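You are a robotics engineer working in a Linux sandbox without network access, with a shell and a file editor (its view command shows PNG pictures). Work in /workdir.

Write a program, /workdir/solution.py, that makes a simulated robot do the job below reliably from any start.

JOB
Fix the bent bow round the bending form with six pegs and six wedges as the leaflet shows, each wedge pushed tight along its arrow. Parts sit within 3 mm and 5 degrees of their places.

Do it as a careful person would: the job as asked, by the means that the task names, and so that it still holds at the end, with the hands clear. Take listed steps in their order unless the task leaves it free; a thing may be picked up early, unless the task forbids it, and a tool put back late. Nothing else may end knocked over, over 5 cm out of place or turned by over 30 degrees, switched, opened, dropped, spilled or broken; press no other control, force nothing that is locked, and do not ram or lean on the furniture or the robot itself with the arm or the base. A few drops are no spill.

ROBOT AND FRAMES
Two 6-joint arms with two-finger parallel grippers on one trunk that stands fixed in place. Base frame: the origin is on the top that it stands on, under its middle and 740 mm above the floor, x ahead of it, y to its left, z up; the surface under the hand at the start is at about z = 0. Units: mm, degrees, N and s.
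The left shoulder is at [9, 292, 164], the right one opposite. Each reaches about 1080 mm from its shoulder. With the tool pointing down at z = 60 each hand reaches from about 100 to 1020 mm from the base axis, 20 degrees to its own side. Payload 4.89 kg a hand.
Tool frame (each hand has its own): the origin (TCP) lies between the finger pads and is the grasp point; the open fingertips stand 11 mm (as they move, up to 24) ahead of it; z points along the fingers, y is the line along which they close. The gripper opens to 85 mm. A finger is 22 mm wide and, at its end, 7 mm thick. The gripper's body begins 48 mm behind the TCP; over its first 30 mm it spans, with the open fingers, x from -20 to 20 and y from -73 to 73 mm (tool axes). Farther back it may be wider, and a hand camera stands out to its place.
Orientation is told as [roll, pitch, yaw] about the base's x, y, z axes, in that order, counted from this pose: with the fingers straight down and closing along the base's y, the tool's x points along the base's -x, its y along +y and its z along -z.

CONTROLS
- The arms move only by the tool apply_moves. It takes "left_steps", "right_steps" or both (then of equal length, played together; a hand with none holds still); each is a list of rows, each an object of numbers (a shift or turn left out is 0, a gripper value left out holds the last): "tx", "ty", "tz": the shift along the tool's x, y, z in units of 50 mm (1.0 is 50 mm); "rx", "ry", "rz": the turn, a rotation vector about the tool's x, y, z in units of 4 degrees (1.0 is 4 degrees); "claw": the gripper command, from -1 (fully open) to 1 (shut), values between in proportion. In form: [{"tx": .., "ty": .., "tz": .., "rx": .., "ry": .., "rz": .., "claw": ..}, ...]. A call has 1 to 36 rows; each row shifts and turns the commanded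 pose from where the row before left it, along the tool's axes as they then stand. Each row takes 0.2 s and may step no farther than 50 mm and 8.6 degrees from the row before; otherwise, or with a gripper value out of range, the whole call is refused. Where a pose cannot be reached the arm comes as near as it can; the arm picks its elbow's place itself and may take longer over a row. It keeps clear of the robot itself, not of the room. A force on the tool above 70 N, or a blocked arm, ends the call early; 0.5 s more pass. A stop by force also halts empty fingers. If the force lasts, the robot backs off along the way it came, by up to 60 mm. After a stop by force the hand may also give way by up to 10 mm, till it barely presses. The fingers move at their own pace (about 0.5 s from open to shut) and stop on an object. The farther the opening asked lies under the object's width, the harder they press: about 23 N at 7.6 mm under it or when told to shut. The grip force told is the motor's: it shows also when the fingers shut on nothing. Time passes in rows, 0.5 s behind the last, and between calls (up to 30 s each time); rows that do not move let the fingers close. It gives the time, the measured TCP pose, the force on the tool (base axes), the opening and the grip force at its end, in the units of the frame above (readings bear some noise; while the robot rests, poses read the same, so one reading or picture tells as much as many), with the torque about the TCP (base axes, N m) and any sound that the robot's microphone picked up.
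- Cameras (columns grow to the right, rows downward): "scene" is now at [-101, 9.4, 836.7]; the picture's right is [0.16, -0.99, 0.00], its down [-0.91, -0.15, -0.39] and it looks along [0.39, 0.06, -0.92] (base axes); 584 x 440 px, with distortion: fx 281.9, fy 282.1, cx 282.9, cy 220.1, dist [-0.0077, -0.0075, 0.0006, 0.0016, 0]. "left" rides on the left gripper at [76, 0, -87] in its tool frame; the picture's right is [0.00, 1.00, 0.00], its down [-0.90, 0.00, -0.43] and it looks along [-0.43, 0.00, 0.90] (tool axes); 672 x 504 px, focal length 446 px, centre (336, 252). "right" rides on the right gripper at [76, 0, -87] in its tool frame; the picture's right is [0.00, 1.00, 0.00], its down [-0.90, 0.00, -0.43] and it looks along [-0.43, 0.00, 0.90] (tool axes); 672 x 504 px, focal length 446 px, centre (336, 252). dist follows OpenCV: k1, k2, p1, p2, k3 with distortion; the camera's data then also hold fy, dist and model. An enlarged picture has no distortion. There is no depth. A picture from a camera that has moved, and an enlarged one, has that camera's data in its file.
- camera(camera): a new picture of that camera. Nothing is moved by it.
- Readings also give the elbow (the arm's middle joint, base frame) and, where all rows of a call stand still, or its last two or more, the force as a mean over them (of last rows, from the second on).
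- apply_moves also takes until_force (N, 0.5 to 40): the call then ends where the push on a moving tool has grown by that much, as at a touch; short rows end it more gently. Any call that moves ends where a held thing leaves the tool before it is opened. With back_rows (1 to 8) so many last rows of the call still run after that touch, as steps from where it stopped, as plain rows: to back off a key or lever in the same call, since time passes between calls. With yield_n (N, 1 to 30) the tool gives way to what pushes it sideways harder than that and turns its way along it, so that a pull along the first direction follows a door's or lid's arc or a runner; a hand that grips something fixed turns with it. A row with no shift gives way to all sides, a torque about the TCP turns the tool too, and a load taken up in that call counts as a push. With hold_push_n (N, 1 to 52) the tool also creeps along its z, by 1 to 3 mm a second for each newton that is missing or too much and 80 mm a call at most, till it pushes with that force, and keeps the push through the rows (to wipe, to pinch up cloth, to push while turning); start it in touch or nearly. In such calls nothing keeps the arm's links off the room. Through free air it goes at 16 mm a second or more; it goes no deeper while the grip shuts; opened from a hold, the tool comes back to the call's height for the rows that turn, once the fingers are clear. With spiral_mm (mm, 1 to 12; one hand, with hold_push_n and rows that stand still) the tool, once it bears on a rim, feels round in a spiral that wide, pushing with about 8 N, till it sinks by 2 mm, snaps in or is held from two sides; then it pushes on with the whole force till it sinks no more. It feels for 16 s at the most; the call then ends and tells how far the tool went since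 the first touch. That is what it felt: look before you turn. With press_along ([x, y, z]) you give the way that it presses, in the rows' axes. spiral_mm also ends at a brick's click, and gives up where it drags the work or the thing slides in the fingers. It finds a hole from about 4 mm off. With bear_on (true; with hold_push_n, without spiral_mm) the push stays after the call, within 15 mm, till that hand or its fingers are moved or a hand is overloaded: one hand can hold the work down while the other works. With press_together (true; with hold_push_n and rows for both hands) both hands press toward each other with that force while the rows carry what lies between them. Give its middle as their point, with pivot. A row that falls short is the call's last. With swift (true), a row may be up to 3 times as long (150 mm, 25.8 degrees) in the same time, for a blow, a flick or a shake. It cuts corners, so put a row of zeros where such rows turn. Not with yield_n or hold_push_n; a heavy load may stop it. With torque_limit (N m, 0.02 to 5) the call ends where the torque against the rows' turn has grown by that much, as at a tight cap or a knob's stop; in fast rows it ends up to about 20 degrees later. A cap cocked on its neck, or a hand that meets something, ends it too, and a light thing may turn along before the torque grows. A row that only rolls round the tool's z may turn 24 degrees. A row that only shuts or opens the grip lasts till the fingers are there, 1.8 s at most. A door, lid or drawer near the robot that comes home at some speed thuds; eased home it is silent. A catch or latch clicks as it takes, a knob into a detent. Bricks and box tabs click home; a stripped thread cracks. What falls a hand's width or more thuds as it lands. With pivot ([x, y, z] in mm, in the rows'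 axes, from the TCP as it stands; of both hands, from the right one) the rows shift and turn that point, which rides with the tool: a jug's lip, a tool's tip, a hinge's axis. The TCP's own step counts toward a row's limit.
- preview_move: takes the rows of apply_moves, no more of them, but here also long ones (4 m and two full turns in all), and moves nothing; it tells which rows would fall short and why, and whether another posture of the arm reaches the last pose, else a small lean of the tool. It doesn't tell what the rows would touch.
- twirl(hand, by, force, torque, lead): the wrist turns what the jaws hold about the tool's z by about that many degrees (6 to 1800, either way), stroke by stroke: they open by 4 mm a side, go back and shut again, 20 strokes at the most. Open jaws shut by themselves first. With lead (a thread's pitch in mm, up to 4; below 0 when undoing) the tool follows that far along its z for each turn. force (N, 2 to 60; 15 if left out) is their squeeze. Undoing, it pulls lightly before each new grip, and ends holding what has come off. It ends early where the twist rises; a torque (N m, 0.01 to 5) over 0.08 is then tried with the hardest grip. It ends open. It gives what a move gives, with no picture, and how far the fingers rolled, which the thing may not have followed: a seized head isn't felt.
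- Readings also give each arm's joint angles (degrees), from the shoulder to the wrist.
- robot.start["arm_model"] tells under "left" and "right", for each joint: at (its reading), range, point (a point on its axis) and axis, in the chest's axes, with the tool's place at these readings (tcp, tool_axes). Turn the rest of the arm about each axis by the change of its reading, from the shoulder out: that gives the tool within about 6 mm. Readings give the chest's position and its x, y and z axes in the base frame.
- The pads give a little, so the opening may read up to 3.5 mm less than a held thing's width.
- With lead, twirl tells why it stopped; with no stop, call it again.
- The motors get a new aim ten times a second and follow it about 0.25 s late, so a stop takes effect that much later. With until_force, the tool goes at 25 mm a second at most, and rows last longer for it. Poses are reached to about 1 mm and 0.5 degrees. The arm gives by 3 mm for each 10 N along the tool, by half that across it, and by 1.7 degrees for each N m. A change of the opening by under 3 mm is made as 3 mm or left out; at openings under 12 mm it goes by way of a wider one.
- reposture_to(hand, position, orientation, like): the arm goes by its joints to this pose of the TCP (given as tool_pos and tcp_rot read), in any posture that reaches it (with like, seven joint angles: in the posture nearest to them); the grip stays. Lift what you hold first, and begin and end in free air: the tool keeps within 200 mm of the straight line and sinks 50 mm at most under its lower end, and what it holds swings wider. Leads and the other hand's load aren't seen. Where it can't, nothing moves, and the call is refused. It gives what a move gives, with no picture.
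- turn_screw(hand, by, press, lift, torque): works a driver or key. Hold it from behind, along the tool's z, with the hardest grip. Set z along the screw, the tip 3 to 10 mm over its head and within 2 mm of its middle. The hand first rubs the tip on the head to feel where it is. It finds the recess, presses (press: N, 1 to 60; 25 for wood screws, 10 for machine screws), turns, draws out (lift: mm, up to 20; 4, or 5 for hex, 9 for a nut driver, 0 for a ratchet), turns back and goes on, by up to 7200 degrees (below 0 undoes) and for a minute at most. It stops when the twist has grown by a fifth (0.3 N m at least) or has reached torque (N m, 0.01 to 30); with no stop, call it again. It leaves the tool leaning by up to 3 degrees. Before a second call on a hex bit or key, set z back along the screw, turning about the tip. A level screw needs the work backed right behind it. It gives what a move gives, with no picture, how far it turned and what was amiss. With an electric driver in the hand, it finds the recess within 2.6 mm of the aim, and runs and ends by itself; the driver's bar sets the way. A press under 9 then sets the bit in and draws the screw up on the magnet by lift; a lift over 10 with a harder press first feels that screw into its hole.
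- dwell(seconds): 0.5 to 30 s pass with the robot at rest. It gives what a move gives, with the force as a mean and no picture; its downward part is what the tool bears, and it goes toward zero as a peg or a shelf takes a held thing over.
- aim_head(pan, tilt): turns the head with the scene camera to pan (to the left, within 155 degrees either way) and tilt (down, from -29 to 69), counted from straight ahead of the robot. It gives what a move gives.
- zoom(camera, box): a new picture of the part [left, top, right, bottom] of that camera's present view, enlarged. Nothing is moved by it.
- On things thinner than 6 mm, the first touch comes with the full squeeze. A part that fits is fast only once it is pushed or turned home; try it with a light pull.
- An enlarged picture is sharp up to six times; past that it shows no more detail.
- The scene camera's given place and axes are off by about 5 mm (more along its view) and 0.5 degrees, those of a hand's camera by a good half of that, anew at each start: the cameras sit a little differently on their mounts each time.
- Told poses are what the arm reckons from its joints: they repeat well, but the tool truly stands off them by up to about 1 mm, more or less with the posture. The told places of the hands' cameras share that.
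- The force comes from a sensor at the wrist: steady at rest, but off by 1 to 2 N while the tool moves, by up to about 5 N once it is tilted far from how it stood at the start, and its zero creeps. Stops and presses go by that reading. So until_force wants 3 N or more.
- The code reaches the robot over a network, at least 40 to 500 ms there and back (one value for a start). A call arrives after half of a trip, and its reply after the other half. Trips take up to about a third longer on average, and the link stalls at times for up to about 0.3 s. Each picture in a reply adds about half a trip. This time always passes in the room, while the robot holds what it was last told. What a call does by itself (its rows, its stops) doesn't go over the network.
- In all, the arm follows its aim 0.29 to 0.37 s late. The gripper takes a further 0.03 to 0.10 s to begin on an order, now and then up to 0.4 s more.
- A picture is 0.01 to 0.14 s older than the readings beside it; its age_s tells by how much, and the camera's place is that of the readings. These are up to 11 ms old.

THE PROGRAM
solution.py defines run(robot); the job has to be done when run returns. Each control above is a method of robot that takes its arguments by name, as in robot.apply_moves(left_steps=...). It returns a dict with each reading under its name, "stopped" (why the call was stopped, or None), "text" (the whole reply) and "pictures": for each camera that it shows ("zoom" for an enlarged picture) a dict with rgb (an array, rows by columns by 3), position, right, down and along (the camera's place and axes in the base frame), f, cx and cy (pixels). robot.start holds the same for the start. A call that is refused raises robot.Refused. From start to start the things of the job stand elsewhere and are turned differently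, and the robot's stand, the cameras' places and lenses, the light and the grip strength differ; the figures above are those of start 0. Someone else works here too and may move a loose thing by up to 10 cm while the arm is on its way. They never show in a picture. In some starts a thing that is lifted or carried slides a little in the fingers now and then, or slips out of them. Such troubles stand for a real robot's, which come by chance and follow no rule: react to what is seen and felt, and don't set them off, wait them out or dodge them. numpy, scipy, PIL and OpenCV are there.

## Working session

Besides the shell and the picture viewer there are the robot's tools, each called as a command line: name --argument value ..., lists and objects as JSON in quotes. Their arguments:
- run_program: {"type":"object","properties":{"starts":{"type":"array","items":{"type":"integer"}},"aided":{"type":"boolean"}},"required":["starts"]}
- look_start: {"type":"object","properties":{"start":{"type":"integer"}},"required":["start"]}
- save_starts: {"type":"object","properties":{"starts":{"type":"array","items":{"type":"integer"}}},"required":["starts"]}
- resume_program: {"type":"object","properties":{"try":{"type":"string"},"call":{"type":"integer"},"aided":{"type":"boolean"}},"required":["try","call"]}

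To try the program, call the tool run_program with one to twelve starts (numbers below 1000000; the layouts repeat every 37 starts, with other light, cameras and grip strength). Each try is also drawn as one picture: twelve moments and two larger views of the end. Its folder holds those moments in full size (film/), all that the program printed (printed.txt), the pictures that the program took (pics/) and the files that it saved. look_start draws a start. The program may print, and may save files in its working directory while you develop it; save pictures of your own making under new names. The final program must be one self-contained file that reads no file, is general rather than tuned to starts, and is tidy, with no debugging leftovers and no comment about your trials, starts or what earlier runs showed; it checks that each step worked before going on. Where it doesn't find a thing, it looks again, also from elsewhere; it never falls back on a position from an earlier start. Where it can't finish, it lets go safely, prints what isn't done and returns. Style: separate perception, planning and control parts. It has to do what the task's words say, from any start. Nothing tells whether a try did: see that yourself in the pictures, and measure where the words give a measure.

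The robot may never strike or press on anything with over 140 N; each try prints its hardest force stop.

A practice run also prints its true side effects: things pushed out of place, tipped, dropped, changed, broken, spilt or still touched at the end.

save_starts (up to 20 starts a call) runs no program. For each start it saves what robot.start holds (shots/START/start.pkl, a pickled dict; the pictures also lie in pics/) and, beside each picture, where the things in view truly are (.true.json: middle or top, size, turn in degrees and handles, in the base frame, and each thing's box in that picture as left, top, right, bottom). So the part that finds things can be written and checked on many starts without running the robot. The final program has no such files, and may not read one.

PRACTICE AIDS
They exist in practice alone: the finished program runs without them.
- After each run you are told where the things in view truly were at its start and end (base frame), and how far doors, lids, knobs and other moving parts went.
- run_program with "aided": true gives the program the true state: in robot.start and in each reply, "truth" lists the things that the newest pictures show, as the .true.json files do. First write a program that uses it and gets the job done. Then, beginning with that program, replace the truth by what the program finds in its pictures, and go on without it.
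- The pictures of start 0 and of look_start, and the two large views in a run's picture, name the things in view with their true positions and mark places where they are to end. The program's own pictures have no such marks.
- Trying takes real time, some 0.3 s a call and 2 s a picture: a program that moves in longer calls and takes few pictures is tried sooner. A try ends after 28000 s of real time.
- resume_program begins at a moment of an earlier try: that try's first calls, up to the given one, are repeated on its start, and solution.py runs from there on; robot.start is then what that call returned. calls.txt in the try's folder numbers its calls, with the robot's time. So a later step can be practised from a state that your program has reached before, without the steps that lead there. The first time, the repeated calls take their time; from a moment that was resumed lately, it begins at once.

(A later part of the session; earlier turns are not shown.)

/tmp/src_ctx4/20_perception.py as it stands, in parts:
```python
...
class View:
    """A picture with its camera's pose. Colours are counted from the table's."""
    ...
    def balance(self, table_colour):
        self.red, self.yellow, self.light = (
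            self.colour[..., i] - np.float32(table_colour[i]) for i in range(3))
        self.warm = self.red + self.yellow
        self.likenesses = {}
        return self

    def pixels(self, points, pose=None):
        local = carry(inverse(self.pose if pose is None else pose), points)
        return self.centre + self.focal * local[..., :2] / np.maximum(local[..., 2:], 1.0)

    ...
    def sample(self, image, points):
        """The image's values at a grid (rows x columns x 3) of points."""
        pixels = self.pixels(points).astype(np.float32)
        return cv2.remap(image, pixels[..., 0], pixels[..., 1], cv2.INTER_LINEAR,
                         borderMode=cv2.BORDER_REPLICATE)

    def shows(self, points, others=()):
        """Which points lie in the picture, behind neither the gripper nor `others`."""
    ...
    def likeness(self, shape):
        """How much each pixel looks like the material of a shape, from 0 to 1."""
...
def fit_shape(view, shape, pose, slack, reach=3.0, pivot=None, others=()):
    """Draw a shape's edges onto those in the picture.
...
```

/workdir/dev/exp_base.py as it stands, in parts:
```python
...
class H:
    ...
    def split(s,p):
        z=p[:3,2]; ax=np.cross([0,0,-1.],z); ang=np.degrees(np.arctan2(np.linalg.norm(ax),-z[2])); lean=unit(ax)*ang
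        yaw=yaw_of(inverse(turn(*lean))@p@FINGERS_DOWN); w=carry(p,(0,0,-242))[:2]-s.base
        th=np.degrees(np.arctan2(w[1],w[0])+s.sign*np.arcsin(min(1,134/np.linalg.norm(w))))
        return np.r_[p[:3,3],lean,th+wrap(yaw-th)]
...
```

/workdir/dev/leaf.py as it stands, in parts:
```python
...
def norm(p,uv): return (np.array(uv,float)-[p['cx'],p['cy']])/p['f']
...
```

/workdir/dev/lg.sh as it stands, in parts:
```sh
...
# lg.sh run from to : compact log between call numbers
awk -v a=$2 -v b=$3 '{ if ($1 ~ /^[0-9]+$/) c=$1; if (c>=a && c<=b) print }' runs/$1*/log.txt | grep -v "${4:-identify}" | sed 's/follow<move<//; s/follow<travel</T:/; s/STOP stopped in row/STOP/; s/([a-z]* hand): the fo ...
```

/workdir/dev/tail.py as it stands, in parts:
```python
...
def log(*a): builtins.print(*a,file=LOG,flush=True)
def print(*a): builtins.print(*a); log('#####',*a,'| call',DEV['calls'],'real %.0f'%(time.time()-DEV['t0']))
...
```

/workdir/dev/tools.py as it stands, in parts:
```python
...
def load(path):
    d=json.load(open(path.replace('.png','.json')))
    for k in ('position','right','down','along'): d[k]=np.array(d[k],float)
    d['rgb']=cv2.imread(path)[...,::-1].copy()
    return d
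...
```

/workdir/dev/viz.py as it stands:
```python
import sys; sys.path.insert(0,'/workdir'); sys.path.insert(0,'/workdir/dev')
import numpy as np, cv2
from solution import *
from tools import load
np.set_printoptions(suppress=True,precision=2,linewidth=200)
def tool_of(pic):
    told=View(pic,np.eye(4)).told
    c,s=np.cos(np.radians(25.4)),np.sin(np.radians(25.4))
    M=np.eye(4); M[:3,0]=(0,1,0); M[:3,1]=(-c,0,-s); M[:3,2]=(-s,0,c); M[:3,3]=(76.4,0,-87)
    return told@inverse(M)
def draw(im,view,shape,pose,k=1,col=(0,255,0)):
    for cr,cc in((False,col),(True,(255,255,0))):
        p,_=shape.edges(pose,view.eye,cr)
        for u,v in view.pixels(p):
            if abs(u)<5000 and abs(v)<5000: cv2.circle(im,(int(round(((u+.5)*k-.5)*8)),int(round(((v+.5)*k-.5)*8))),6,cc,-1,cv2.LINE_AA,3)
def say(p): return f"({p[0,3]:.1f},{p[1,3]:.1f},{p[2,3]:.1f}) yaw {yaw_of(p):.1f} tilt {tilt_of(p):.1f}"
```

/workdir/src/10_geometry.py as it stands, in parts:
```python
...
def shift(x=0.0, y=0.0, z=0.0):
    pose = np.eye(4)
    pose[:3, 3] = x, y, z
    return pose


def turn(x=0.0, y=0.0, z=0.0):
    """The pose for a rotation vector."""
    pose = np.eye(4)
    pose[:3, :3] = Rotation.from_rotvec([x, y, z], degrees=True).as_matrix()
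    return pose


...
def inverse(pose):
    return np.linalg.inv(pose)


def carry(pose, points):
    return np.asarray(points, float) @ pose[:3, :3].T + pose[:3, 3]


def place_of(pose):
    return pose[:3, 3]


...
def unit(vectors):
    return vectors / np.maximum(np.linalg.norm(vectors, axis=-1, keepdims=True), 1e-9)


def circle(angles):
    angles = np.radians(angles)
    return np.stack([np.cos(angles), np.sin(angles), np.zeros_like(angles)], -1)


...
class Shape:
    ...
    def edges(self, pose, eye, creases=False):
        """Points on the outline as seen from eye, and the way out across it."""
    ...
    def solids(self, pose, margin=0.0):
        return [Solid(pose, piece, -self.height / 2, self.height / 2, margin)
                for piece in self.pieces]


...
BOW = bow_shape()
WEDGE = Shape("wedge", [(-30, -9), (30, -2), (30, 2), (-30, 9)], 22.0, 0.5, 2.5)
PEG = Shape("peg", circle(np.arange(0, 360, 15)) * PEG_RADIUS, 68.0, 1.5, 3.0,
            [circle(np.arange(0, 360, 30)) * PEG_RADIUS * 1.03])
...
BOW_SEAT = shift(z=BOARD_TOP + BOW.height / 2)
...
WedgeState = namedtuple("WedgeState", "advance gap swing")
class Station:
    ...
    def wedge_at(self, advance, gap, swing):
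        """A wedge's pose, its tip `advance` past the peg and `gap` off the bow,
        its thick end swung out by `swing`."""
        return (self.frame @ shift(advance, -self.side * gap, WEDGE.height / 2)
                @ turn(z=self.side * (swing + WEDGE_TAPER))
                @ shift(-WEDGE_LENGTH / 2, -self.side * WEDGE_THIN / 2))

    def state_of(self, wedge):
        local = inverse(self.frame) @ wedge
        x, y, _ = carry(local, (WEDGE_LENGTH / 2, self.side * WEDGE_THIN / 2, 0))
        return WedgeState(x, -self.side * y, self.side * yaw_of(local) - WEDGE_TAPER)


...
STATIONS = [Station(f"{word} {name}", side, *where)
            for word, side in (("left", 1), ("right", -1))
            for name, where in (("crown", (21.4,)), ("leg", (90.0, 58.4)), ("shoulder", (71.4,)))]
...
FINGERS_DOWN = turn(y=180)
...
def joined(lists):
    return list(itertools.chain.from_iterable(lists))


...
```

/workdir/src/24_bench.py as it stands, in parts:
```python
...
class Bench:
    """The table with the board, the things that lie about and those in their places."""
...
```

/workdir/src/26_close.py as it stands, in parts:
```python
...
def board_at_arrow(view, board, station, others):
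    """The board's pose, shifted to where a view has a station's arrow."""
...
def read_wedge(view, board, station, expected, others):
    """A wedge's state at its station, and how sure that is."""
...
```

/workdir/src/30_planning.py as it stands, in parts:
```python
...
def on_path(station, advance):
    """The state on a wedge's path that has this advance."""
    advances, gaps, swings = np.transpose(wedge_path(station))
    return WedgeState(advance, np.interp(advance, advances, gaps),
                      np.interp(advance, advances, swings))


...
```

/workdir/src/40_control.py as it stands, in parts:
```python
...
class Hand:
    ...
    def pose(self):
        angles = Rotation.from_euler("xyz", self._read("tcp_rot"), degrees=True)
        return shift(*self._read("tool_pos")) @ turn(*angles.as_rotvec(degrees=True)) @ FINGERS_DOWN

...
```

View /workdir/runs/018_start22/film.png

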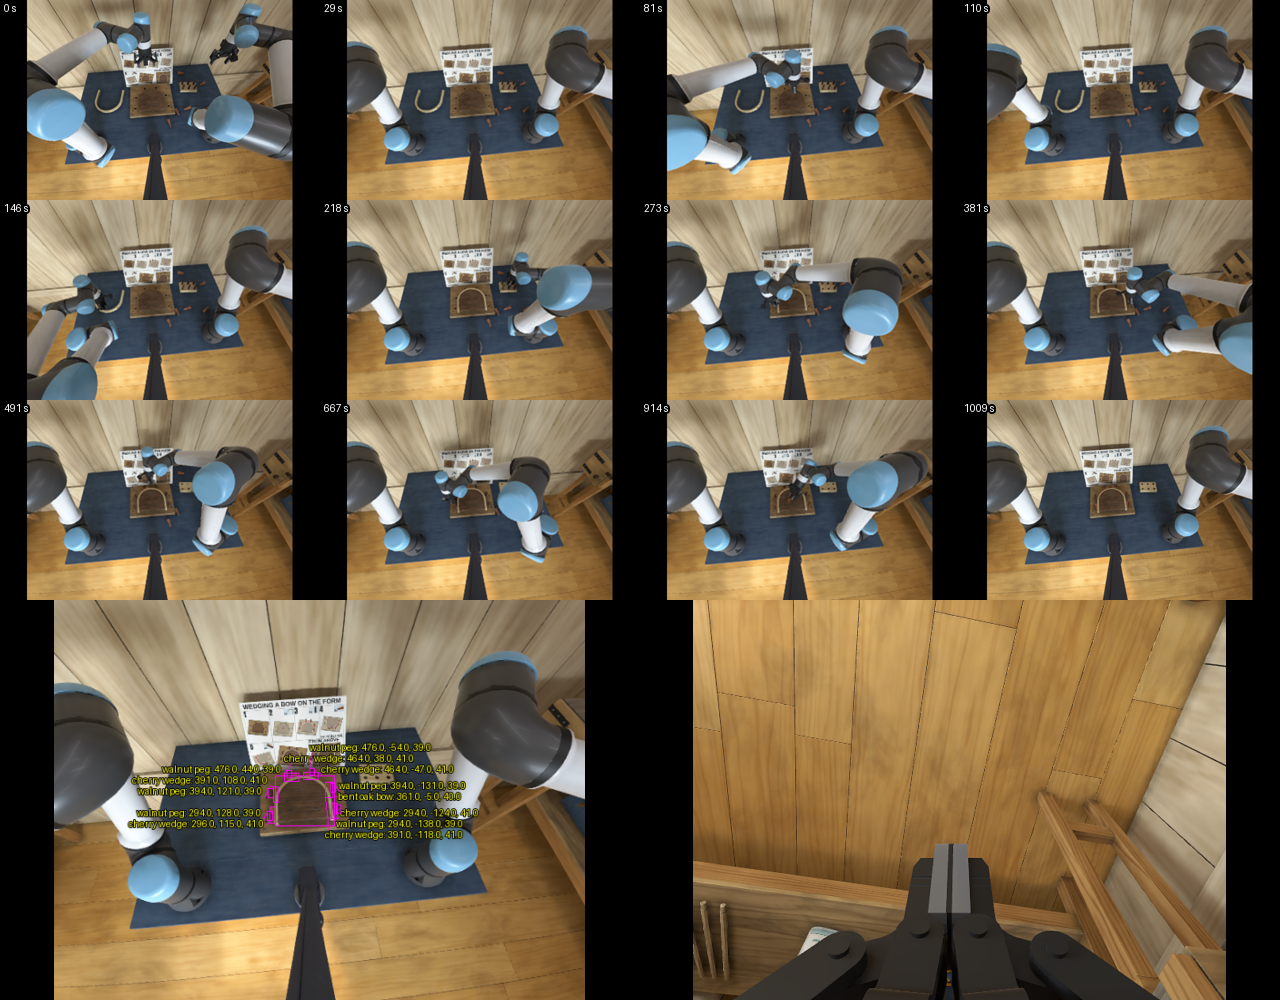

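```bash
cd /workdir && cat dev/mont.py; for r in 018_start0 018_start8 018_start12; do echo == $r; grep -E "wedge \[|push_wedge|#####" runs/$r/log.txt | grep -v identify | awk '/does not come/{exit} {print}' | grep -B1 -A1 -E "push_wedge" | sed 's/follow<move<//; s/ T \[[^]]*\]//' | grep -v "^--" | cut -c1-130 | tail -42; done
```

```text
import cv2,numpy as np,sys
# usage: mont.py out cols rot scale files...
out,cols,rot,sc=sys.argv[1],int(sys.argv[2]),int(sys.argv[3]),float(sys.argv[4])
ims=[cv2.imread(f) for f in sys.argv[5:]]
ims=[cv2.rotate(i,cv2.ROTATE_180) if rot else i for i in ims]
H=max(i.shape[0] for i in ims);W=max(i.shape[1] for i in ims)
o=[]
for i,f in zip(ims,sys.argv[5:]):
    c=np.zeros((H,W,3),np.uint8); c[:i.shape[0],:i.shape[1]]=i
    c=cv2.resize(c,None,fx=sc,fy=sc,interpolation=cv2.INTER_AREA)
    cv2.putText(c,f.split('/')[-1],(3,14),0,0.45,(0,255,255),1); o.append(c)
while len(o)%cols: o.append(np.zeros_like(o[0]))
cv2.imwrite(out,np.vstack([np.hstack(o[r:r+cols]) for r in range(0,len(o),cols)]))
== 018_start0
 332 t558.2 r push_wedge rows 14 [486.7, 43.5, 59.2] [0.2, 0.1, 64.1] F [0.5, 0.2, -0.3] w 0.0 
 333 camera measure_wedge<push_wedge<drive_wedge {'camera': 'right'}
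  wedge [23.43 -1.81  5.85] 0.8 [([466.0, 6.0, 41.0], -124.0, 0)]
 334 t560.1 r push_wedge rows 4 [483.9, 40.4, 59.5] [0.2, 0.1, 64.1] F [0.4, 1.1, 0.4] w 0.0 
 335 camera measure_wedge<push_wedge<drive_wedge {'camera': 'right'}
  wedge [26.97 -2.22  4.49] 0.84 [([464.0, 3.0, 41.0], -122.0, 0)]
 336 t561.6 r push_wedge rows 3 [482.9, 40.2, 59.5] [0.2, 0.1, 64.0] F [0.6, 0.9, -0.3] w 0.0 
 337 camera measure_wedge<push_wedge<drive_wedge {'camera': 'right'}
  wedge [27.43 -1.04  2.44] 0.88 [([464.0, 3.0, 41.0], -120.0, 0)]
 338 t563.0 r push_wedge rows 2 [481.5, 40.3, 59.5] [0.2, 0.0, 64.0] F [0.9, 1.5, -0.2] w 0.0 
 339 camera measure_wedge<push_wedge<drive_wedge {'camera': 'right'}
  wedge [28.25  0.36 -0.16] 0.89 [([463.0, 2.0, 41.0], -117.0, 0)]
 340 t565.2 r push_wedge rows 6 [483.5, 43.0, 107.5] [0.2, 0.1, 64.1] F [0.1, 1.2, -0.7] w 0.0 
  wedge [28.64  0.74 -0.94] 0.91 [([464.0, 2.0, 41.0], -117.0, 0)]
  wedge [-0.15  0.43 22.22] 0.83 [([319.0, -85.0, 41.0], 152.0, 0)]
 373 t624.8 r push_wedge rows 2 [354.5, -112.0, 92.2] [0.2, -0.2, -27.3] F [0.4, 0.2, 0.0] w 0.0 
 374 t627.1 r push_wedge rows 8 [355.3, -111.9, 59.5] [-0.1, 0.1, -27.7] F [0.1, 0.9, -0.1] w 0.0 
 375 t631.0 r push_wedge rows 16 [338.2, -85.8, 58.5] [0.1, 0.0, -6.6] F [0.0, 0.2, -0.1] w 0.0 
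 376 camera measure_wedge<push_wedge<drive_wedge {'camera': 'right'}
  wedge [24.89  0.07  1.34] 0.77 [([298.0, -75.0, 41.0], 172.0, 0)]
 377 t632.6 r push_wedge rows 3 [336.9, -84.7, 58.6] [0.1, 0.0, -6.6] F [0.0, 0.4, 0.2] w 0.0 
 378 camera measure_wedge<push_wedge<drive_wedge {'camera': 'right'}
  wedge [25.96 -0.22  1.09] 0.78 [([297.0, -75.0, 41.0], 173.0, 0)]
 379 t634.1 r push_wedge rows 2 [335.9, -83.9, 58.3] [0.1, 0.0, -6.6] F [0.9, 0.2, 0.1] w 0.0 
 380 camera measure_wedge<push_wedge<drive_wedge {'camera': 'right'}
  wedge [25.18  0.66 -0.35] 0.78 [([296.0, -75.0, 41.0], 173.0, 0)]
 381 t635.7 r push_wedge rows 3 [334.5, -84.2, 58.8] [0.2, -0.1, -6.6] F [2.9, 0.8, -0.1] w 0.0 
 382 camera measure_wedge<push_wedge<drive_wedge {'camera': 'right'}
  wedge [28.48 -0.47  1.28] 0.82 [([294.0, -74.0, 41.0], 173.0, 1)]
 383 t638.1 r push_wedge rows 7 [337.2, -84.7, 106.6] [0.1, 0.0, -6.6] F [0.0, 0.7, -0.7] w 0.0 
  wedge [28.64 -0.22  0.92] 0.82 [([294.0, -74.0, 41.0], 173.0, 1)]
  wedge [ 1.22  0.69 18.36] 0.84 [([417.0, -69.0, 41.0], 174.0, 0)]
 416 t690.5 r push_wedge rows 2 [459.6, -78.0, 92.0] [0.1, 0.1, -5.8] F [0.1, 0.2, -0.2] w 0.0 
 417 t692.8 r push_wedge rows 8 [460.8, -78.6, 58.8] [0.1, 0.1, -5.8] F [0.3, 0.8, -0.2] w 0.0 
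 418 t696.5 r push_wedge rows 15 [434.5, -59.3, 58.8] [-0.3, -0.2, 14.5] F [0.4, 0.5, -0.3] w 0.0 
 419 camera measure_wedge<push_wedge<drive_wedge {'camera': 'right'}
  wedge [19.75 -0.87  4.17] 0.78 [([393.0, -67.0, 41.0], -173.0, 0)]
 420 t698.7 r push_wedge rows 6 [429.6, -59.7, 59.8] [-0.2, -0.6, 14.4] F [5.9, 2.6, 0.1] w 0.0 
 421 camera measure_wedge<push_wedge<drive_wedge {'camera': 'right'}
  wedge [28.95 -1.24  2.53] 0.87 [([389.0, -68.0, 42.0], -171.0, 1)]
 422 t700.9 r push_wedge rows 6 [431.5, -59.5, 106.8] [-0.3, -0.2, 14.5] F [-0.4, 0.7, -0.1] w 0.0 
  wedge [29.63  0.31  0.03] 0.91 [([390.0, -68.0, 42.0], -168.0, 0)]
== 018_start8
  wedge [ 1.63  1.74 18.85] 0.86 [([482.0, -30.0, 41.0], 136.0, 0)]
 214 t450.2 r push_wedge rows 2 [516.7, -58.3, 96.3] [0.2, -14.9, -44.9] F [-0.1, -0.1, -0.6] w 0.0 
 215 t452.7 r push_wedge rows 8 [516.6, -58.3, 61.6] [0.2, -14.9, -44.8] F [-0.4, -0.2, -0.1] w 0.0 
 216 t456.3 r push_wedge rows 14 [488.3, -52.2, 59.8] [-0.2, -0.4, -64.0] F [-0.1, -0.2, -0.3] w 0.0 
 217 camera measure_wedge<push_wedge<drive_wedge {'camera': 'right'}
  wedge [22.41 -2.06  6.88] 0.84 [([466.0, -16.0, 41.0], 125.0, 0)]
 218 t458.9 r push_wedge rows 5 [485.8, -48.4, 59.5] [-0.3, -0.4, -64.0] F [0.3, -0.6, -0.3] w 0.0 
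 219 camera measure_wedge<push_wedge<drive_wedge {'camera': 'right'}
  wedge [27.   -1.96  4.07] 0.83 [([464.0, -13.0, 41.0], 122.0, 0)]
 220 t460.8 r push_wedge rows 2 [484.2, -48.5, 59.5] [-0.2, -0.4, -64.0] F [0.5, -1.1, -0.7] w 0.0 
 221 camera measure_wedge<push_wedge<drive_wedge {'camera': 'right'}
  wedge [27.78 -0.84  1.82] 0.84 [([464.0, -12.0, 41.0], 119.0, 0)]
 222 t462.5 r push_wedge rows 2 [483.2, -48.5, 59.4] [-0.2, -0.4, -64.0] F [0.6, -1.5, -0.5] w 0.0 
 223 camera measure_wedge<push_wedge<drive_wedge {'camera': 'right'}
  wedge [28.32  0.19 -0.07] 0.86 [([463.0, -12.0, 41.0], 118.0, 0)]
 224 t465.3 r push_wedge rows 7 [484.9, -52.4, 107.7] [-0.2, -0.4, -64.0] F [-0.2, 0.1, -0.2] w 0.0 
  wedge [28.6   0.68 -0.84] 0.86 [([464.0, -12.0, 41.0], 117.0, 0)]
  wedge [-0.06  1.31 21.29] 0.87 [([319.0, 76.0, 41.0], -152.0, 0)]
 244 t498.5 r push_wedge rows 2 [356.9, 102.5, 92.3] [-0.2, 0.1, 27.4] F [-0.2, 0.3, -0.2] w 0.0 
 245 t500.9 r push_wedge rows 8 [356.3, 103.4, 58.7] [0.1, -0.1, 27.4] F [-0.1, 0.4, 0.1] w 0.0 
 246 t505.0 r push_wedge rows 16 [339.6, 76.0, 59.1] [0.2, -0.1, 6.6] F [0.0, 0.1, -0.4] w 0.0 
 247 camera measure_wedge<push_wedge<drive_wedge {'camera': 'right'}
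  wedge [21.61  0.68  0.08] 0.77 [([299.0, 66.0, 41.0], -171.0, 0)]
 248 t507.6 r push_wedge rows 5 [334.6, 75.4, 59.5] [0.2, -0.2, 6.6] F [2.4, 1.3, 0.0] w 0.0 
 249 camera measure_wedge<push_wedge<drive_wedge {'camera': 'right'}
  wedge [26.35  0.28 -0.84] 0.81 [([294.0, 65.0, 41.0], -173.0, 0)]
 250 t509.4 r push_wedge rows 2 [334.1, 75.2, 59.5] [0.1, -0.2, 6.6] F [2.9, 0.1, 0.3] w 0.0 
 251 camera measure_wedge<push_wedge<drive_wedge {'camera': 'right'}
  wedge [27.1   0.22 -0.7 ] 0.81 [([294.0, 65.0, 41.0], -173.0, 0)]
 252 t511.3 r push_wedge rows 2 [333.6, 76.1, 59.4] [0.1, -0.2, 6.6] F [3.7, -0.6, 0.1] w 0.0 
 253 camera measure_wedge<push_wedge<drive_wedge {'camera': 'right'}
  wedge [27.78  0.25 -0.06] 0.82 [([293.0, 65.0, 41.0], -173.0, 1)]
 254 t514.1 r push_wedge rows 7 [336.8, 76.6, 107.0] [0.2, -0.1, 6.6] F [-0.5, 0.1, -0.6] w 0.0 
  wedge [29.29 -0.2   0.64] 0.84 [([293.0, 65.0, 41.0], -173.0, 1)]
== 018_start12
  wedge [ 1.81  1.8  19.59] 0.83 [([482.0, 70.0, 41.0], 137.0, 0)]
 211 t402.4 r push_wedge rows 2 [515.6, 42.5, 95.6] [0.0, -15.1, -44.6] F [0.3, 0.7, 0.6] w 0.0 
 212 t404.8 r push_wedge rows 8 [514.9, 42.5, 61.7] [0.0, -15.1, -45.1] F [0.0, 0.5, 0.3] w 0.0 
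 213 t408.4 r push_wedge rows 14 [488.2, 49.3, 59.9] [-0.1, 0.1, -64.5] F [0.2, 0.2, 0.3] w 0.0 
 214 camera measure_wedge<push_wedge<drive_wedge {'camera': 'right'}
  wedge [23.54 -2.15  6.36] 0.84 [([466.0, 85.0, 41.0], 124.0, 0)]
 215 t410.3 r push_wedge rows 4 [485.5, 51.7, 59.6] [-0.1, 0.1, -64.5] F [-0.3, 0.2, 0.3] w 0.0 
 216 camera measure_wedge<push_wedge<drive_wedge {'camera': 'right'}
  wedge [27.08 -1.9   3.84] 0.83 [([464.0, 87.0, 41.0], 122.0, 0)]
 217 t411.9 r push_wedge rows 2 [484.7, 51.5, 59.6] [-0.1, 0.1, -64.5] F [0.3, 0.2, 0.5] w 0.0 
 218 camera measure_wedge<push_wedge<drive_wedge {'camera': 'right'}
  wedge [27.26 -1.51  3.17] 0.85 [([464.0, 88.0, 41.0], 121.0, 0)]
 219 t413.5 r push_wedge rows 2 [483.5, 52.1, 59.5] [-0.1, 0.0, -64.5] F [0.9, -1.7, 0.8] w 0.0 
 220 camera measure_wedge<push_wedge<drive_wedge {'camera': 'right'}
  wedge [27.99 -0.76  1.73] 0.85 [([463.0, 88.0, 41.0], 119.0, 0)]
 221 t415.1 r push_wedge rows 2 [481.5, 51.8, 59.6] [-0.1, 0.0, -64.5] F [1.3, -1.0, 0.4] w 0.0 
 222 camera measure_wedge<push_wedge<drive_wedge {'camera': 'right'}
  wedge [28.85  1.64 -2.64] 0.88 [([463.0, 89.0, 41.0], 115.0, 0)]
 223 t417.5 r push_wedge rows 6 [483.3, 48.1, 107.9] [-0.1, 0.1, -64.5] F [-0.3, 0.4, 0.0] w 0.0 
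  wedge [29.11  1.71 -2.71] 0.92 [([463.0, 89.0, 41.0], 115.0, 0)]
```

```bash
cd /workdir && python3 dev/mont.py /tmp/m.png 2 0 1.0 runs/018_start22/v391_wedge.jpg runs/018_start22/v393_wedge.jpg runs/018_start22/v395_wedge.jpg runs/018_start22/v399_wedge.jpg; ls runs/018_start22/pics | tail -30 | head -10
```

```text
455_right.json
455_right.png
463_right.json
463_right.png
469_right.json
469_right.png
476_right.json
476_right.png
480_right.json
480_right.png
```

View /tmp/m.png

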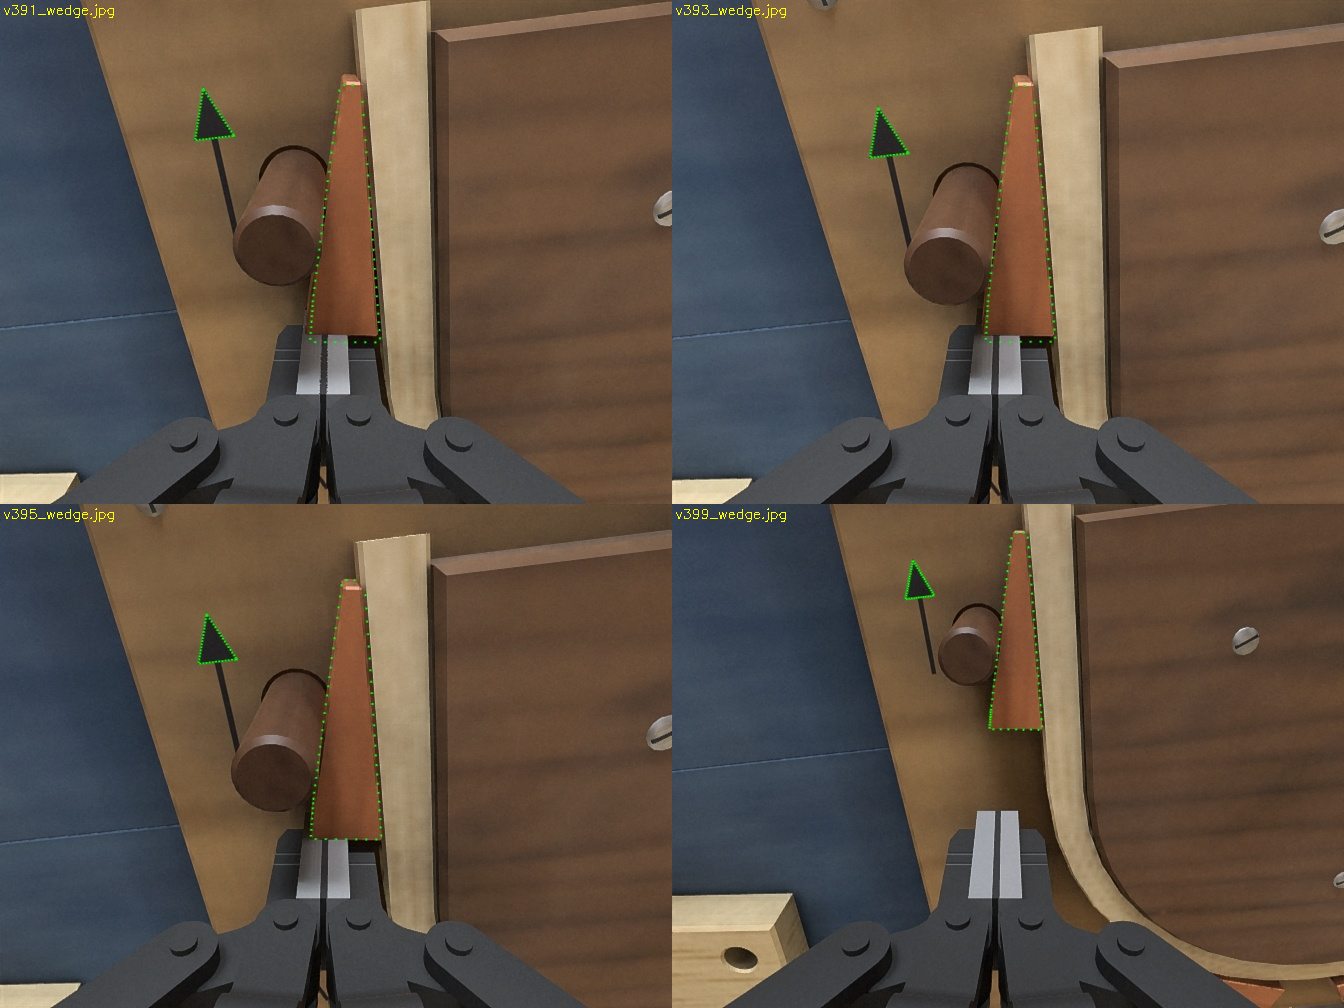

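```bash
cd /workdir && cat runs/018_start22/pics/455_right.json | head -c 900; echo; ls runs/018_start22/pics/*.png | wc -l; grep -cE "^ [0-9]+ (camera|zoom)" runs/018_start22/log.txt; sed -n 1,12p runs/018_start22/calls.txt | cut -c1-150; ls runs/018_start22/pics/*.png | head -8; cat dev/tools.py | head -40; head -20 dev/t_push4.py
```

```text
{"position": [380.2, -39.5, 277.4], "right": [0.8064, 0.5914, -0.0002], "down": [0.573, -0.7813, -0.2472], "along": [-0.1463, 0.1993, -0.9689], "f": 446.0, "cx": 336.0, "cy": 252.0, "age_s": 0.018}
118
115
1 1.7 s apply_moves
2 3.1 s apply_moves
3 3.6 s preview_move
4 11.2 s apply_moves
5 11.6 s preview_move
6 15.4 s apply_moves
7 15.8 s zoom
8 16.9 s zoom
9 17.8 s zoom
10 21.7 s zoom
11 22.8 s zoom
12 24.4 s zoom
runs/018_start22/pics/000_left.png
runs/018_start22/pics/000_right.png
runs/018_start22/pics/000_scene.png
runs/018_start22/pics/008_zoom.png
runs/018_start22/pics/009_zoom.png
runs/018_start22/pics/011_zoom.png
runs/018_start22/pics/012_zoom.png
runs/018_start22/pics/013_zoom.png
import numpy as np, cv2, json
def load(path):
    d=json.load(open(path.replace('.png','.json')))
    for k in ('position','right','down','along'): d[k]=np.array(d[k],float)
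    d['rgb']=cv2.imread(path)[...,::-1].copy()
    return d
def proj(p,P):
    d=np.asarray(P,float)-p['position']; z=d@p['along']
    return np.stack([p['cx']+p['f']*(d@p['right'])/z,p['cy']+p.get('fy',p['f'])*(d@p['down'])/z],-1)
def ray(p,uv):
    uv=np.asarray(uv,float)
    return p['along']+((uv[...,:1]-p['cx'])/p['f'])*p['right']+((uv[...,1:]-p['cy'])/p.get('fy',p['f']))*p['down']
def onplane(p,uv,z):
    r=ray(p,uv); return p['position']+r*((z-p['position'][2])/r[...,2:])
def ortho(p,z,x0,x1,y0,y1,res):
    xs=np.arange(x1,x0,-res); ys=np.arange(y1,y0,-res)
    X,Y=np.meshgrid(xs,ys,indexing='ij')
    uv=proj(p,np.stack([X,Y,np.full_like(X,z)],-1)).astype(np.float32)
    return cv2.remap(p['rgb'],uv[...,0],uv[...,1],cv2.INTER_CUBIC)
def tri(ps,uvs):
    A=np.zeros((3,3));b=np.zeros(3)
    for p,uv in zip(ps,uvs):
        r=ray(p,uv); r/=np.linalg.norm(r); M=np.eye(3)-np.outer(r,r); A+=M; b+=M@p['position']
    return np.linalg.solve(A,b)
from scipy.spatial.transform import Rotation as Rot
def corrected(p,m):
    A=np.stack([p['right'],p['down'],p['along']],1)
    A2=A@Rot.from_rotvec(np.radians(m[3:6])).as_matrix()
    q=dict(p); q.update(position=p['position']+A@m[:3],right=A2[:,0],down=A2[:,1],along=A2[:,2]); return q
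def orthof(p,c,yaw,z,x0,x1,y0,y1,res,grid=10):
    xs=np.arange(x1,x0,-res); ys=np.arange(y1,y0,-res)
    X,Y=np.meshgrid(xs,ys,indexing='ij'); a=np.radians(yaw)
    uv=proj(p,np.stack([c[0]+X*np.cos(a)-Y*np.sin(a),c[1]+X*np.sin(a)+Y*np.cos(a),np.full_like(X,z)],-1)).astype(np.float32)
    im=cv2.remap(p['rgb'],uv[...,0],uv[...,1],cv2.INTER_CUBIC)
    if grid:
        for x in np.arange(np.ceil(x0/grid)*grid,x1,grid):
            for y in np.arange(np.ceil(y0/grid)*grid,y1,grid):
                cv2.circle(im,(int(round((y1-y)/res)),int(round((x1-x)/res))),1,(255,255,0) if x==0 or y==0 else (0,255,0),-1)
    return im
from viz import *
def dense(o): return np.vstack([lattice(*(np.linspace(a,b,int((b-a)/1.5)+2) for a,b in zip(lo,hi))) for lo,hi in gripper_boxes(o)+CAMERA_BOXES if lo[2]>-70 or 0]+[hand_points(o)])
for st in STATIONS:
    W={'bow':BOW.solids(BOW_SEAT),'board':[Solid(np.eye(4),BOARD_OUTLINE,0,30)],'form':[Solid(np.eye(4),FORM_OUTLINE,0,54)]}
    for s in STATIONS: W['P'+s.name]=PEG.solids(s.peg)
    for s in STATIONS[:STATIONS.index(st)]: W['W'+s.name]=WEDGE.solids(s.wedge_at(28.5,0.7*(not s.on_leg),s.drawn.swing))
    def g(t,o):
        p=carry(t,dense(o)); return ' '.join(f'{k}:{d:.1f}' for k,v in W.items() for d in [min(x.distance(p).min() for x in v)] if d<4.9)
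    path=wedge_path(st); gr,(t,)=wedge_goals(np.eye(4),st)[0]
    print(st.name,'down',g(t@inverse(WEDGE_UPRIGHT.rest)@gr.pose,23),'| push',' / '.join(g(t,0) for t in pushing_track(st,path[0])+[behind_wedge(st,WedgeState(28,0.8*(not st.on_leg),st.drawn.swing))]))
```

```bash
cd /workdir && cat dev/viz.py | head -20; cat > dev/wdata.py <<'EOF'
# dataset of wedge views from run logs
import re,glob,pickle,json,sys,os,numpy as np,cv2
src=''.join(open(f).read() for f in sorted(glob.glob('/workdir/src/*.py')))
exec(src)
from tools import load
_G=globals()
class _U(pickle.Unpickler):
    def persistent_load(s,k): return None if k=='link' else STATIONS[k-1000] if isinstance(k,int) else _G[k]
def samples(run):
    pics=[p for p in sorted(glob.glob(run+'/pics/*.png'),key=lambda p:int(os.path.basename(p).split('_')[0])) if not os.path.basename(p).startswith('000')]
    last=sorted(glob.glob(run+'/state_*.pkl'),key=lambda p:int(p.split('_')[-1][:-4]))[-1]
    _,st=_U(open(last,'rb')).load()
    hands=dict(zip('lr',st['hands'])); bench=Bench(*st['bench'][:2])
    pegs=joined(PEG.solids(bench.board@s.peg) for s in STATIONS)+BOW.solids(bench.board@BOW_SEAT)+bench.fixture
    k=-1; pose={}; out=[]
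    for line in open(run+'/log.txt'):
        if 'does not come' in line: break
        m=re.match(r' (\d+) (camera|zoom) (\S+)',line)
        if m: k+=1; call=int(m[1]); who=m[3]
        m=re.match(r' \d+ t\S+ ([lr]) \S+ rows \d+ (\[.*?\]) (\[.*?\]) F (\[.*?\]).* w (\S+)',line)
        if m:
            pose[m[1]]=(shift(*eval(m[2]))@turn(*Rotation.from_euler('xyz',eval(m[3]),degrees=True).as_rotvec(degrees=True))@FINGERS_DOWN,float(m[5]))
        m=re.match(r'  wedge \[(.*?)\] (\S+) (.*)',line)
        if m:
            h=os.path.basename(pics[k]).split('_')[1][0]; state=WedgeState(*map(float,m[1].split())); tr=eval(m[3])
            if not tr: continue
            c=carry(inverse(bench.board),tr[0][0])
            s=min(STATIONS,key=lambda s:np.linalg.norm(place_of(s.wedge_at(*state))-c))
            out.append(dict(run=run,call=call,pic=pics[k],hand=hands[h],tool=pose[h],station=s,old=state,truth=tr[0],others=pegs,push='push_wedge' in who))
    return out
def view_of(d): return View(load(d['pic']),d['hand'][0],*d['tool']).balance(d['hand'][1])
EOF
cat > dev/t_wedge.py <<'EOF'
from wdata import *
for run in sys.argv[1:]:
    prev=None
    for d in samples(run):
        if prev and not d['push'] and not prev['push'] and prev['station'] is d['station'] and d['call']-prev['call']<5: continue
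        prev=d
        v=view_of(d); st=d['station']; b=board_at_arrow(v,d['hand'][2],st,d['others'])
        res=[read_wedge(v,b,st,WedgeState(d['old'].advance+e,*on_path(st,d['old'].advance)[1:]),d['others']) for e in (0,2.7,-1.3)]
        along=carry(inverse(b@st.frame),carry(d['tool'][0],(11,0,12)))[0]
        a=[r[0].advance for r in res]
        print(run[-7:],d['call'],st.name,'P' if d['push'] else 'H','old %.2f'%d['old'].advance,'new',np.round(a,2),'sw %.1f'%res[0][0].swing,'sup %.2f'%res[0][1],('rel %.2f'%(a[0]-along) if d['push'] else ''),'<<<' if np.ptp(a)>0.3 or abs(a[0]-d['old'].advance)>0.5 else '')
EOF
cd dev && time python3 t_wedge.py ../runs/018_start22 ../runs/018_start0 > /tmp/w0.txt; grep -c . /tmp/w0.txt; grep " P " /tmp/w0.txt
```

```text
import sys; sys.path.insert(0,'/workdir'); sys.path.insert(0,'/workdir/dev')
import numpy as np, cv2
from solution import *
from tools import load
np.set_printoptions(suppress=True,precision=2,linewidth=200)
def tool_of(pic):
    told=View(pic,np.eye(4)).told
    c,s=np.cos(np.radians(25.4)),np.sin(np.radians(25.4))
    M=np.eye(4); M[:3,0]=(0,1,0); M[:3,1]=(-c,0,-s); M[:3,2]=(-s,0,c); M[:3,3]=(76.4,0,-87)
    return told@inverse(M)
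def draw(im,view,shape,pose,k=1,col=(0,255,0)):
    for cr,cc in((False,col),(True,(255,255,0))):
        p,_=shape.edges(pose,view.eye,cr)
        for u,v in view.pixels(p):
            if abs(u)<5000 and abs(v)<5000: cv2.circle(im,(int(round(((u+.5)*k-.5)*8)),int(round(((v+.5)*k-.5)*8))),6,cc,-1,cv2.LINE_AA,3)
def say(p): return f"({p[0,3]:.1f},{p[1,3]:.1f},{p[2,3]:.1f}) yaw {yaw_of(p):.1f} tilt {tilt_of(p):.1f}"
92
start22 219 left crown P old 23.97 new [23.97 23.95 23.95] sw 5.7 sup 0.92 rel 59.34 
start22 221 left crown P old 26.71 new [26.77 26.76 26.75] sw 3.8 sup 0.90 rel 59.61 
start22 223 left crown P old 27.99 new [28.   27.98 27.98] sw 2.4 sup 0.91 rel 59.77 
start22 225 left crown P old 28.49 new [28.46 28.47 28.47] sw -0.2 sup 0.92 rel 59.80 
start22 277 left leg P old 22.97 new [22.93 22.96 22.95] sw 2.6 sup 0.87 rel 57.81 
start22 279 left leg P old 27.24 new [27.24 27.24 27.26] sw 0.5 sup 0.86 rel 58.70 
start22 281 left leg P old 27.98 new [28.01 26.75 26.75] sw 0.7 sup 0.85 rel 57.98 <<<
start22 306 left shoulder P old 23.13 new [23.12 23.13 23.14] sw 6.4 sup 0.90 rel 58.59 
start22 308 left shoulder P old 27.17 new [27.19 27.18 27.17] sw 3.9 sup 0.91 rel 58.91 
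start22 310 left shoulder P old 28.22 new [28.29 28.26 28.28] sw 1.4 sup 0.92 rel 59.15 
start22 312 left shoulder P old 28.35 new [28.31 28.35 28.33] sw 0.1 sup 0.92 rel 59.45 
start22 348 right crown P old 22.10 new [22.05 22.06 22.06] sw 6.6 sup 0.89 rel 57.66 
start22 350 right crown P old 26.64 new [26.61 26.62 26.6 ] sw 3.8 sup 0.88 rel 57.82 
start22 352 right crown P old 27.69 new [27.73 27.71 27.71] sw 1.3 sup 0.90 rel 57.92 
start22 354 right crown P old 28.07 new [28.06 28.06 28.07] sw -0.5 sup 0.91 rel 58.26 
start22 391 right leg P old 21.82 new [21.94 21.85 21.85] sw 0.4 sup 0.83 rel 56.05 
start22 393 right leg P old 26.19 new [26.25 26.14 26.14] sw -0.3 sup 0.84 rel 56.36 
start22 395 right leg P old 28.79 new [28.8 28.8 28.8] sw 0.9 sup 0.84 rel 58.41 
start22 432 right shoulder P old 23.61 new [23.63 23.61 16.95] sw 5.1 sup 0.84 rel 58.51 <<<
start22 434 right shoulder P old 26.20 new [21.96 26.14 20.86] sw 3.6 sup 0.83 rel 54.57 <<<
start22 436 right shoulder P old 27.31 new [27.24 27.28 25.49] sw 2.2 sup 0.89 rel 58.38 <<<
start22 438 right shoulder P old 27.86 new [27.8  27.99 27.96] sw 0.2 sup 0.91 rel 58.51 
_start0 234 left crown P old 24.61 new [24.62 24.62 24.6 ] sw 5.3 sup 0.90 rel 59.53 
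_start0 236 left crown P old 26.33 new [26.41 26.42 26.4 ] sw 3.7 sup 0.88 rel 59.27 
_start0 238 left crown P old 27.41 new [27.35 27.41 27.41] sw 2.1 sup 0.88 rel 59.34 
_start0 240 left crown P old 28.06 new [28.19 28.18 28.09] sw -1.6 sup 0.91 rel 59.86 
_start0 264 left leg P old 24.28 new [24.29 24.27 24.31] sw 1.9 sup 0.86 rel 59.26 
_start0 266 left leg P old 27.03 new [27.15 27.15 27.05] sw 0.7 sup 0.86 rel 59.37 
_start0 268 left leg P old 27.57 new [27.58 27.59 27.54] sw 0.6 sup 0.84 rel 58.88 
_start0 270 left leg P old 27.77 new [27.72 27.72 27.74] sw 0.7 sup 0.85 rel 58.89 
_start0 294 left shoulder P old 24.30 new [24.31 24.3  24.28] sw 4.7 sup 0.88 rel 60.11 
_start0 296 left shoulder P old 26.63 new [26.7  26.63 26.63] sw 2.9 sup 0.88 rel 59.47 
_start0 298 left shoulder P old 27.77 new [27.76 27.76 27.75] sw 1.4 sup 0.90 rel 60.37 
_start0 300 left shoulder P old 28.12 new [28.15 28.13 28.13] sw -0.5 sup 0.88 rel 60.08 
_start0 333 right crown P old 23.43 new [23.42 23.28 23.33] sw 5.9 sup 0.81 rel 59.60 
_start0 335 right crown P old 26.97 new [27.03 26.99 26.92] sw 4.2 sup 0.83 rel 59.34 
_start0 337 right crown P old 27.43 new [27.51 27.53 27.55] sw 2.3 sup 0.87 rel 59.14 
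_start0 339 right crown P old 28.25 new [28.27 28.26 28.29] sw -0.3 sup 0.89 rel 59.65 
_start0 376 right leg P old 24.89 new [24.91 24.9  24.89] sw 1.3 sup 0.77 rel 59.54 
_start0 378 right leg P old 25.96 new [26.01 26.01 26.  ] sw 1.0 sup 0.77 rel 59.52 
_start0 380 right leg P old 25.18 new [27.08 27.15 27.12] sw 0.9 sup 0.78 rel 59.36 <<<
_start0 382 right leg P old 28.48 new [28.47 28.46 28.49] sw 1.2 sup 0.82 rel 59.15 
_start0 419 right shoulder P old 19.75 new [18.63 24.99 25.01] sw 4.7 sup 0.77 rel 53.17 <<<
_start0 421 right shoulder P old 28.95 new [29.   28.96 28.96] sw 2.5 sup 0.87 rel 58.90 
real	0m37.858s
user	0m37.660s
sys	0m0.244s
```

```bash
cd /workdir/dev && cat > t_wedge2.py <<'EOF'
from wdata import *
def contrast(view,shape,pose,others,d):
    points,across=shape.edges(pose,view.eye); s=view.shows(points,others); points,across=points[s],across[s]
    im=view.likeness(shape)
    i=view.sample(im,(points-across*d)[None])[0]; o=view.sample(im,(points+across*d)[None])[0]
    facing=unit(view.pixels(points+across)-view.pixels(points))
    sides=circle(np.arange(0,360,90))[:,:2]@facing.T>0.7
    return np.array([(i[s].mean(),o[s].mean()) if s.any() else (np.nan,np.nan) for s in sides])
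np.set_printoptions(precision=2,suppress=True,linewidth=200)
ims=[]
for run,calls in (('018_start22',(281,391,434,399)),('018_start0',(380,419)),('018_start8',(249,253))):
    for d in samples('../runs/'+run):
        if d['call'] not in calls: continue
        v=view_of(d); st=d['station']; b=board_at_arrow(v,d['hand'][2],st,d['others'])
        seen=[]
        for a in np.arange(18,32,1.5):
            f=fit_shape(v,WEDGE,b@st.wedge_at(a,0,1),(3,3,0,0,0,3),2.0,others=d['others']); s=st.state_of(inverse(b)@f.pose)
            if any(abs(s.advance-x)<0.3 for x in seen): continue
            seen.append(s.advance); print(run,d['call'],np.array(s),'%.2f %.2f'%f[1:3],contrast(v,WEDGE,f.pose,d['others'],0.8).ravel())
        ims.append(np.hstack([load(d['pic'])['rgb'][:400,200:450,::-1],np.dstack([(v.likeness(WEDGE)*255).astype(np.uint8)]*3)[:400,200:450]]))
cv2.imwrite('/tmp/m.png',np.vstack([np.hstack(ims[:4]),np.hstack(ims[4:8])]))
EOF
python3 t_wedge2.py
```

```text
018_start22 281 [20.55 -0.09  0.35] 0.69 0.52 [1.   0.93  nan  nan 0.95 0.   1.   1.  ]
018_start22 281 [21.65 -0.26  0.11] 0.65 0.51 [1.   0.94  nan  nan 0.98 0.   1.   1.  ]
018_start22 281 [26.72  0.27  0.06] 0.87 0.77 [0.98 0.22 0.62 0.02 0.99 0.02 0.63 0.72]
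018_start22 281 [27.03  0.2   0.11] 0.84 0.76 [0.94 0.18 0.56 0.1  1.   0.01 0.5  0.57]
018_start22 281 [27.94 -0.14  0.56] 0.85 0.77 [0.98 0.16 1.   0.37 1.   0.01 0.69 0.12]
018_start22 391 [21.97  0.8   0.41] 0.83 0.78 [0.96 0.    nan  nan 1.   0.4  1.   0.57]
018_start22 391 [23.9   0.04  1.6 ] 0.78 0.70 [1.   0.   1.   0.03 0.92 0.25 0.69 0.  ]
018_start22 391 [27.52 -0.8   1.98] 0.67 0.13 [0.75 0.   1.   1.   0.86 0.22 0.   0.  ]
018_start22 399 [26.32  0.49  0.49] 0.73 0.15 [0.96 0.21 0.   0.   0.93 0.37 1.   1.  ]
018_start22 399 [26.69  0.43  0.41] 0.75 0.15 [0.96 0.1  0.   0.   0.94 0.42 1.   1.  ]
018_start22 399 [28.78  0.02  0.55] 0.84 0.81 [1.   0.   1.   0.01 1.   0.3  1.   0.11]
018_start22 434 [22.37 -1.23  3.69] 0.82 0.76 [0.96 0.15  nan  nan 1.   0.61 1.   1.  ]
018_start22 434 [25.21 -1.37  3.52] 0.81 0.64 [0.97 0.12 0.31 0.   0.97 0.49 0.54 0.78]
018_start22 434 [25.85 -1.5   3.62] 0.81 0.74 [1.   0.1  0.93 0.   0.96 0.42 0.63 0.22]
018_start22 434 [26.15 -1.69  3.83] 0.80 0.74 [1.   0.11 1.   0.04 0.96 0.36 0.99 0.18]
018_start0 380 [25.72  0.52 -0.37] 0.67 0.31 [0.98 0.   0.36 0.05 0.97 0.51 1.   0.62]
018_start0 380 [27.03  0.21 -0.13] 0.72 0.66 [1.   0.   1.   0.14 0.99 0.45 0.38 0.  ]
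018_start0 419 [20.8  -1.2   4.51] 0.73 0.65 [0.96 0.03  nan  nan 1.   0.66 1.   1.  ]
018_start0 419 [25.03 -1.62  4.62] 0.78 0.65 [1.   0.05 1.   0.   0.88 0.28 0.53 0.01]
018_start0 419 [28.7  -3.    5.54] 0.68 0.10 [0.86 0.05 1.   1.   0.82 0.2  0.   0.  ]
018_start8 249 [26.36  0.23 -0.78] 0.81 0.74 [1.   0.54  nan  nan 0.96 0.   1.   0.61]
018_start8 249 [26.76  0.17 -0.74] 0.80 0.74 [1.   0.52  nan  nan 0.97 0.   1.   0.83]
018_start8 249 [28.01 -0.17 -0.13] 0.72 0.63 [1.   0.49 1.   0.33 1.   0.   0.66 0.4 ]
018_start8 253 [25.32  0.56 -0.52] 0.75 0.66 [1.   0.58  nan  nan 0.95 0.02 1.   1.  ]
018_start8 253 [27.36  0.42 -0.66] 0.77 0.72 [1.   0.45 0.1  0.   0.96 0.   1.   0.61]
018_start8 253 [28.08  0.3  -0.28] 0.80 0.74 [1.   0.37  nan  nan 1.   0.   0.97 0.79]
018_start8 253 [28.81 -0.13  0.6 ] 0.78 0.70 [1.   0.26 1.   0.16 1.   0.02 0.53 0.46]
```

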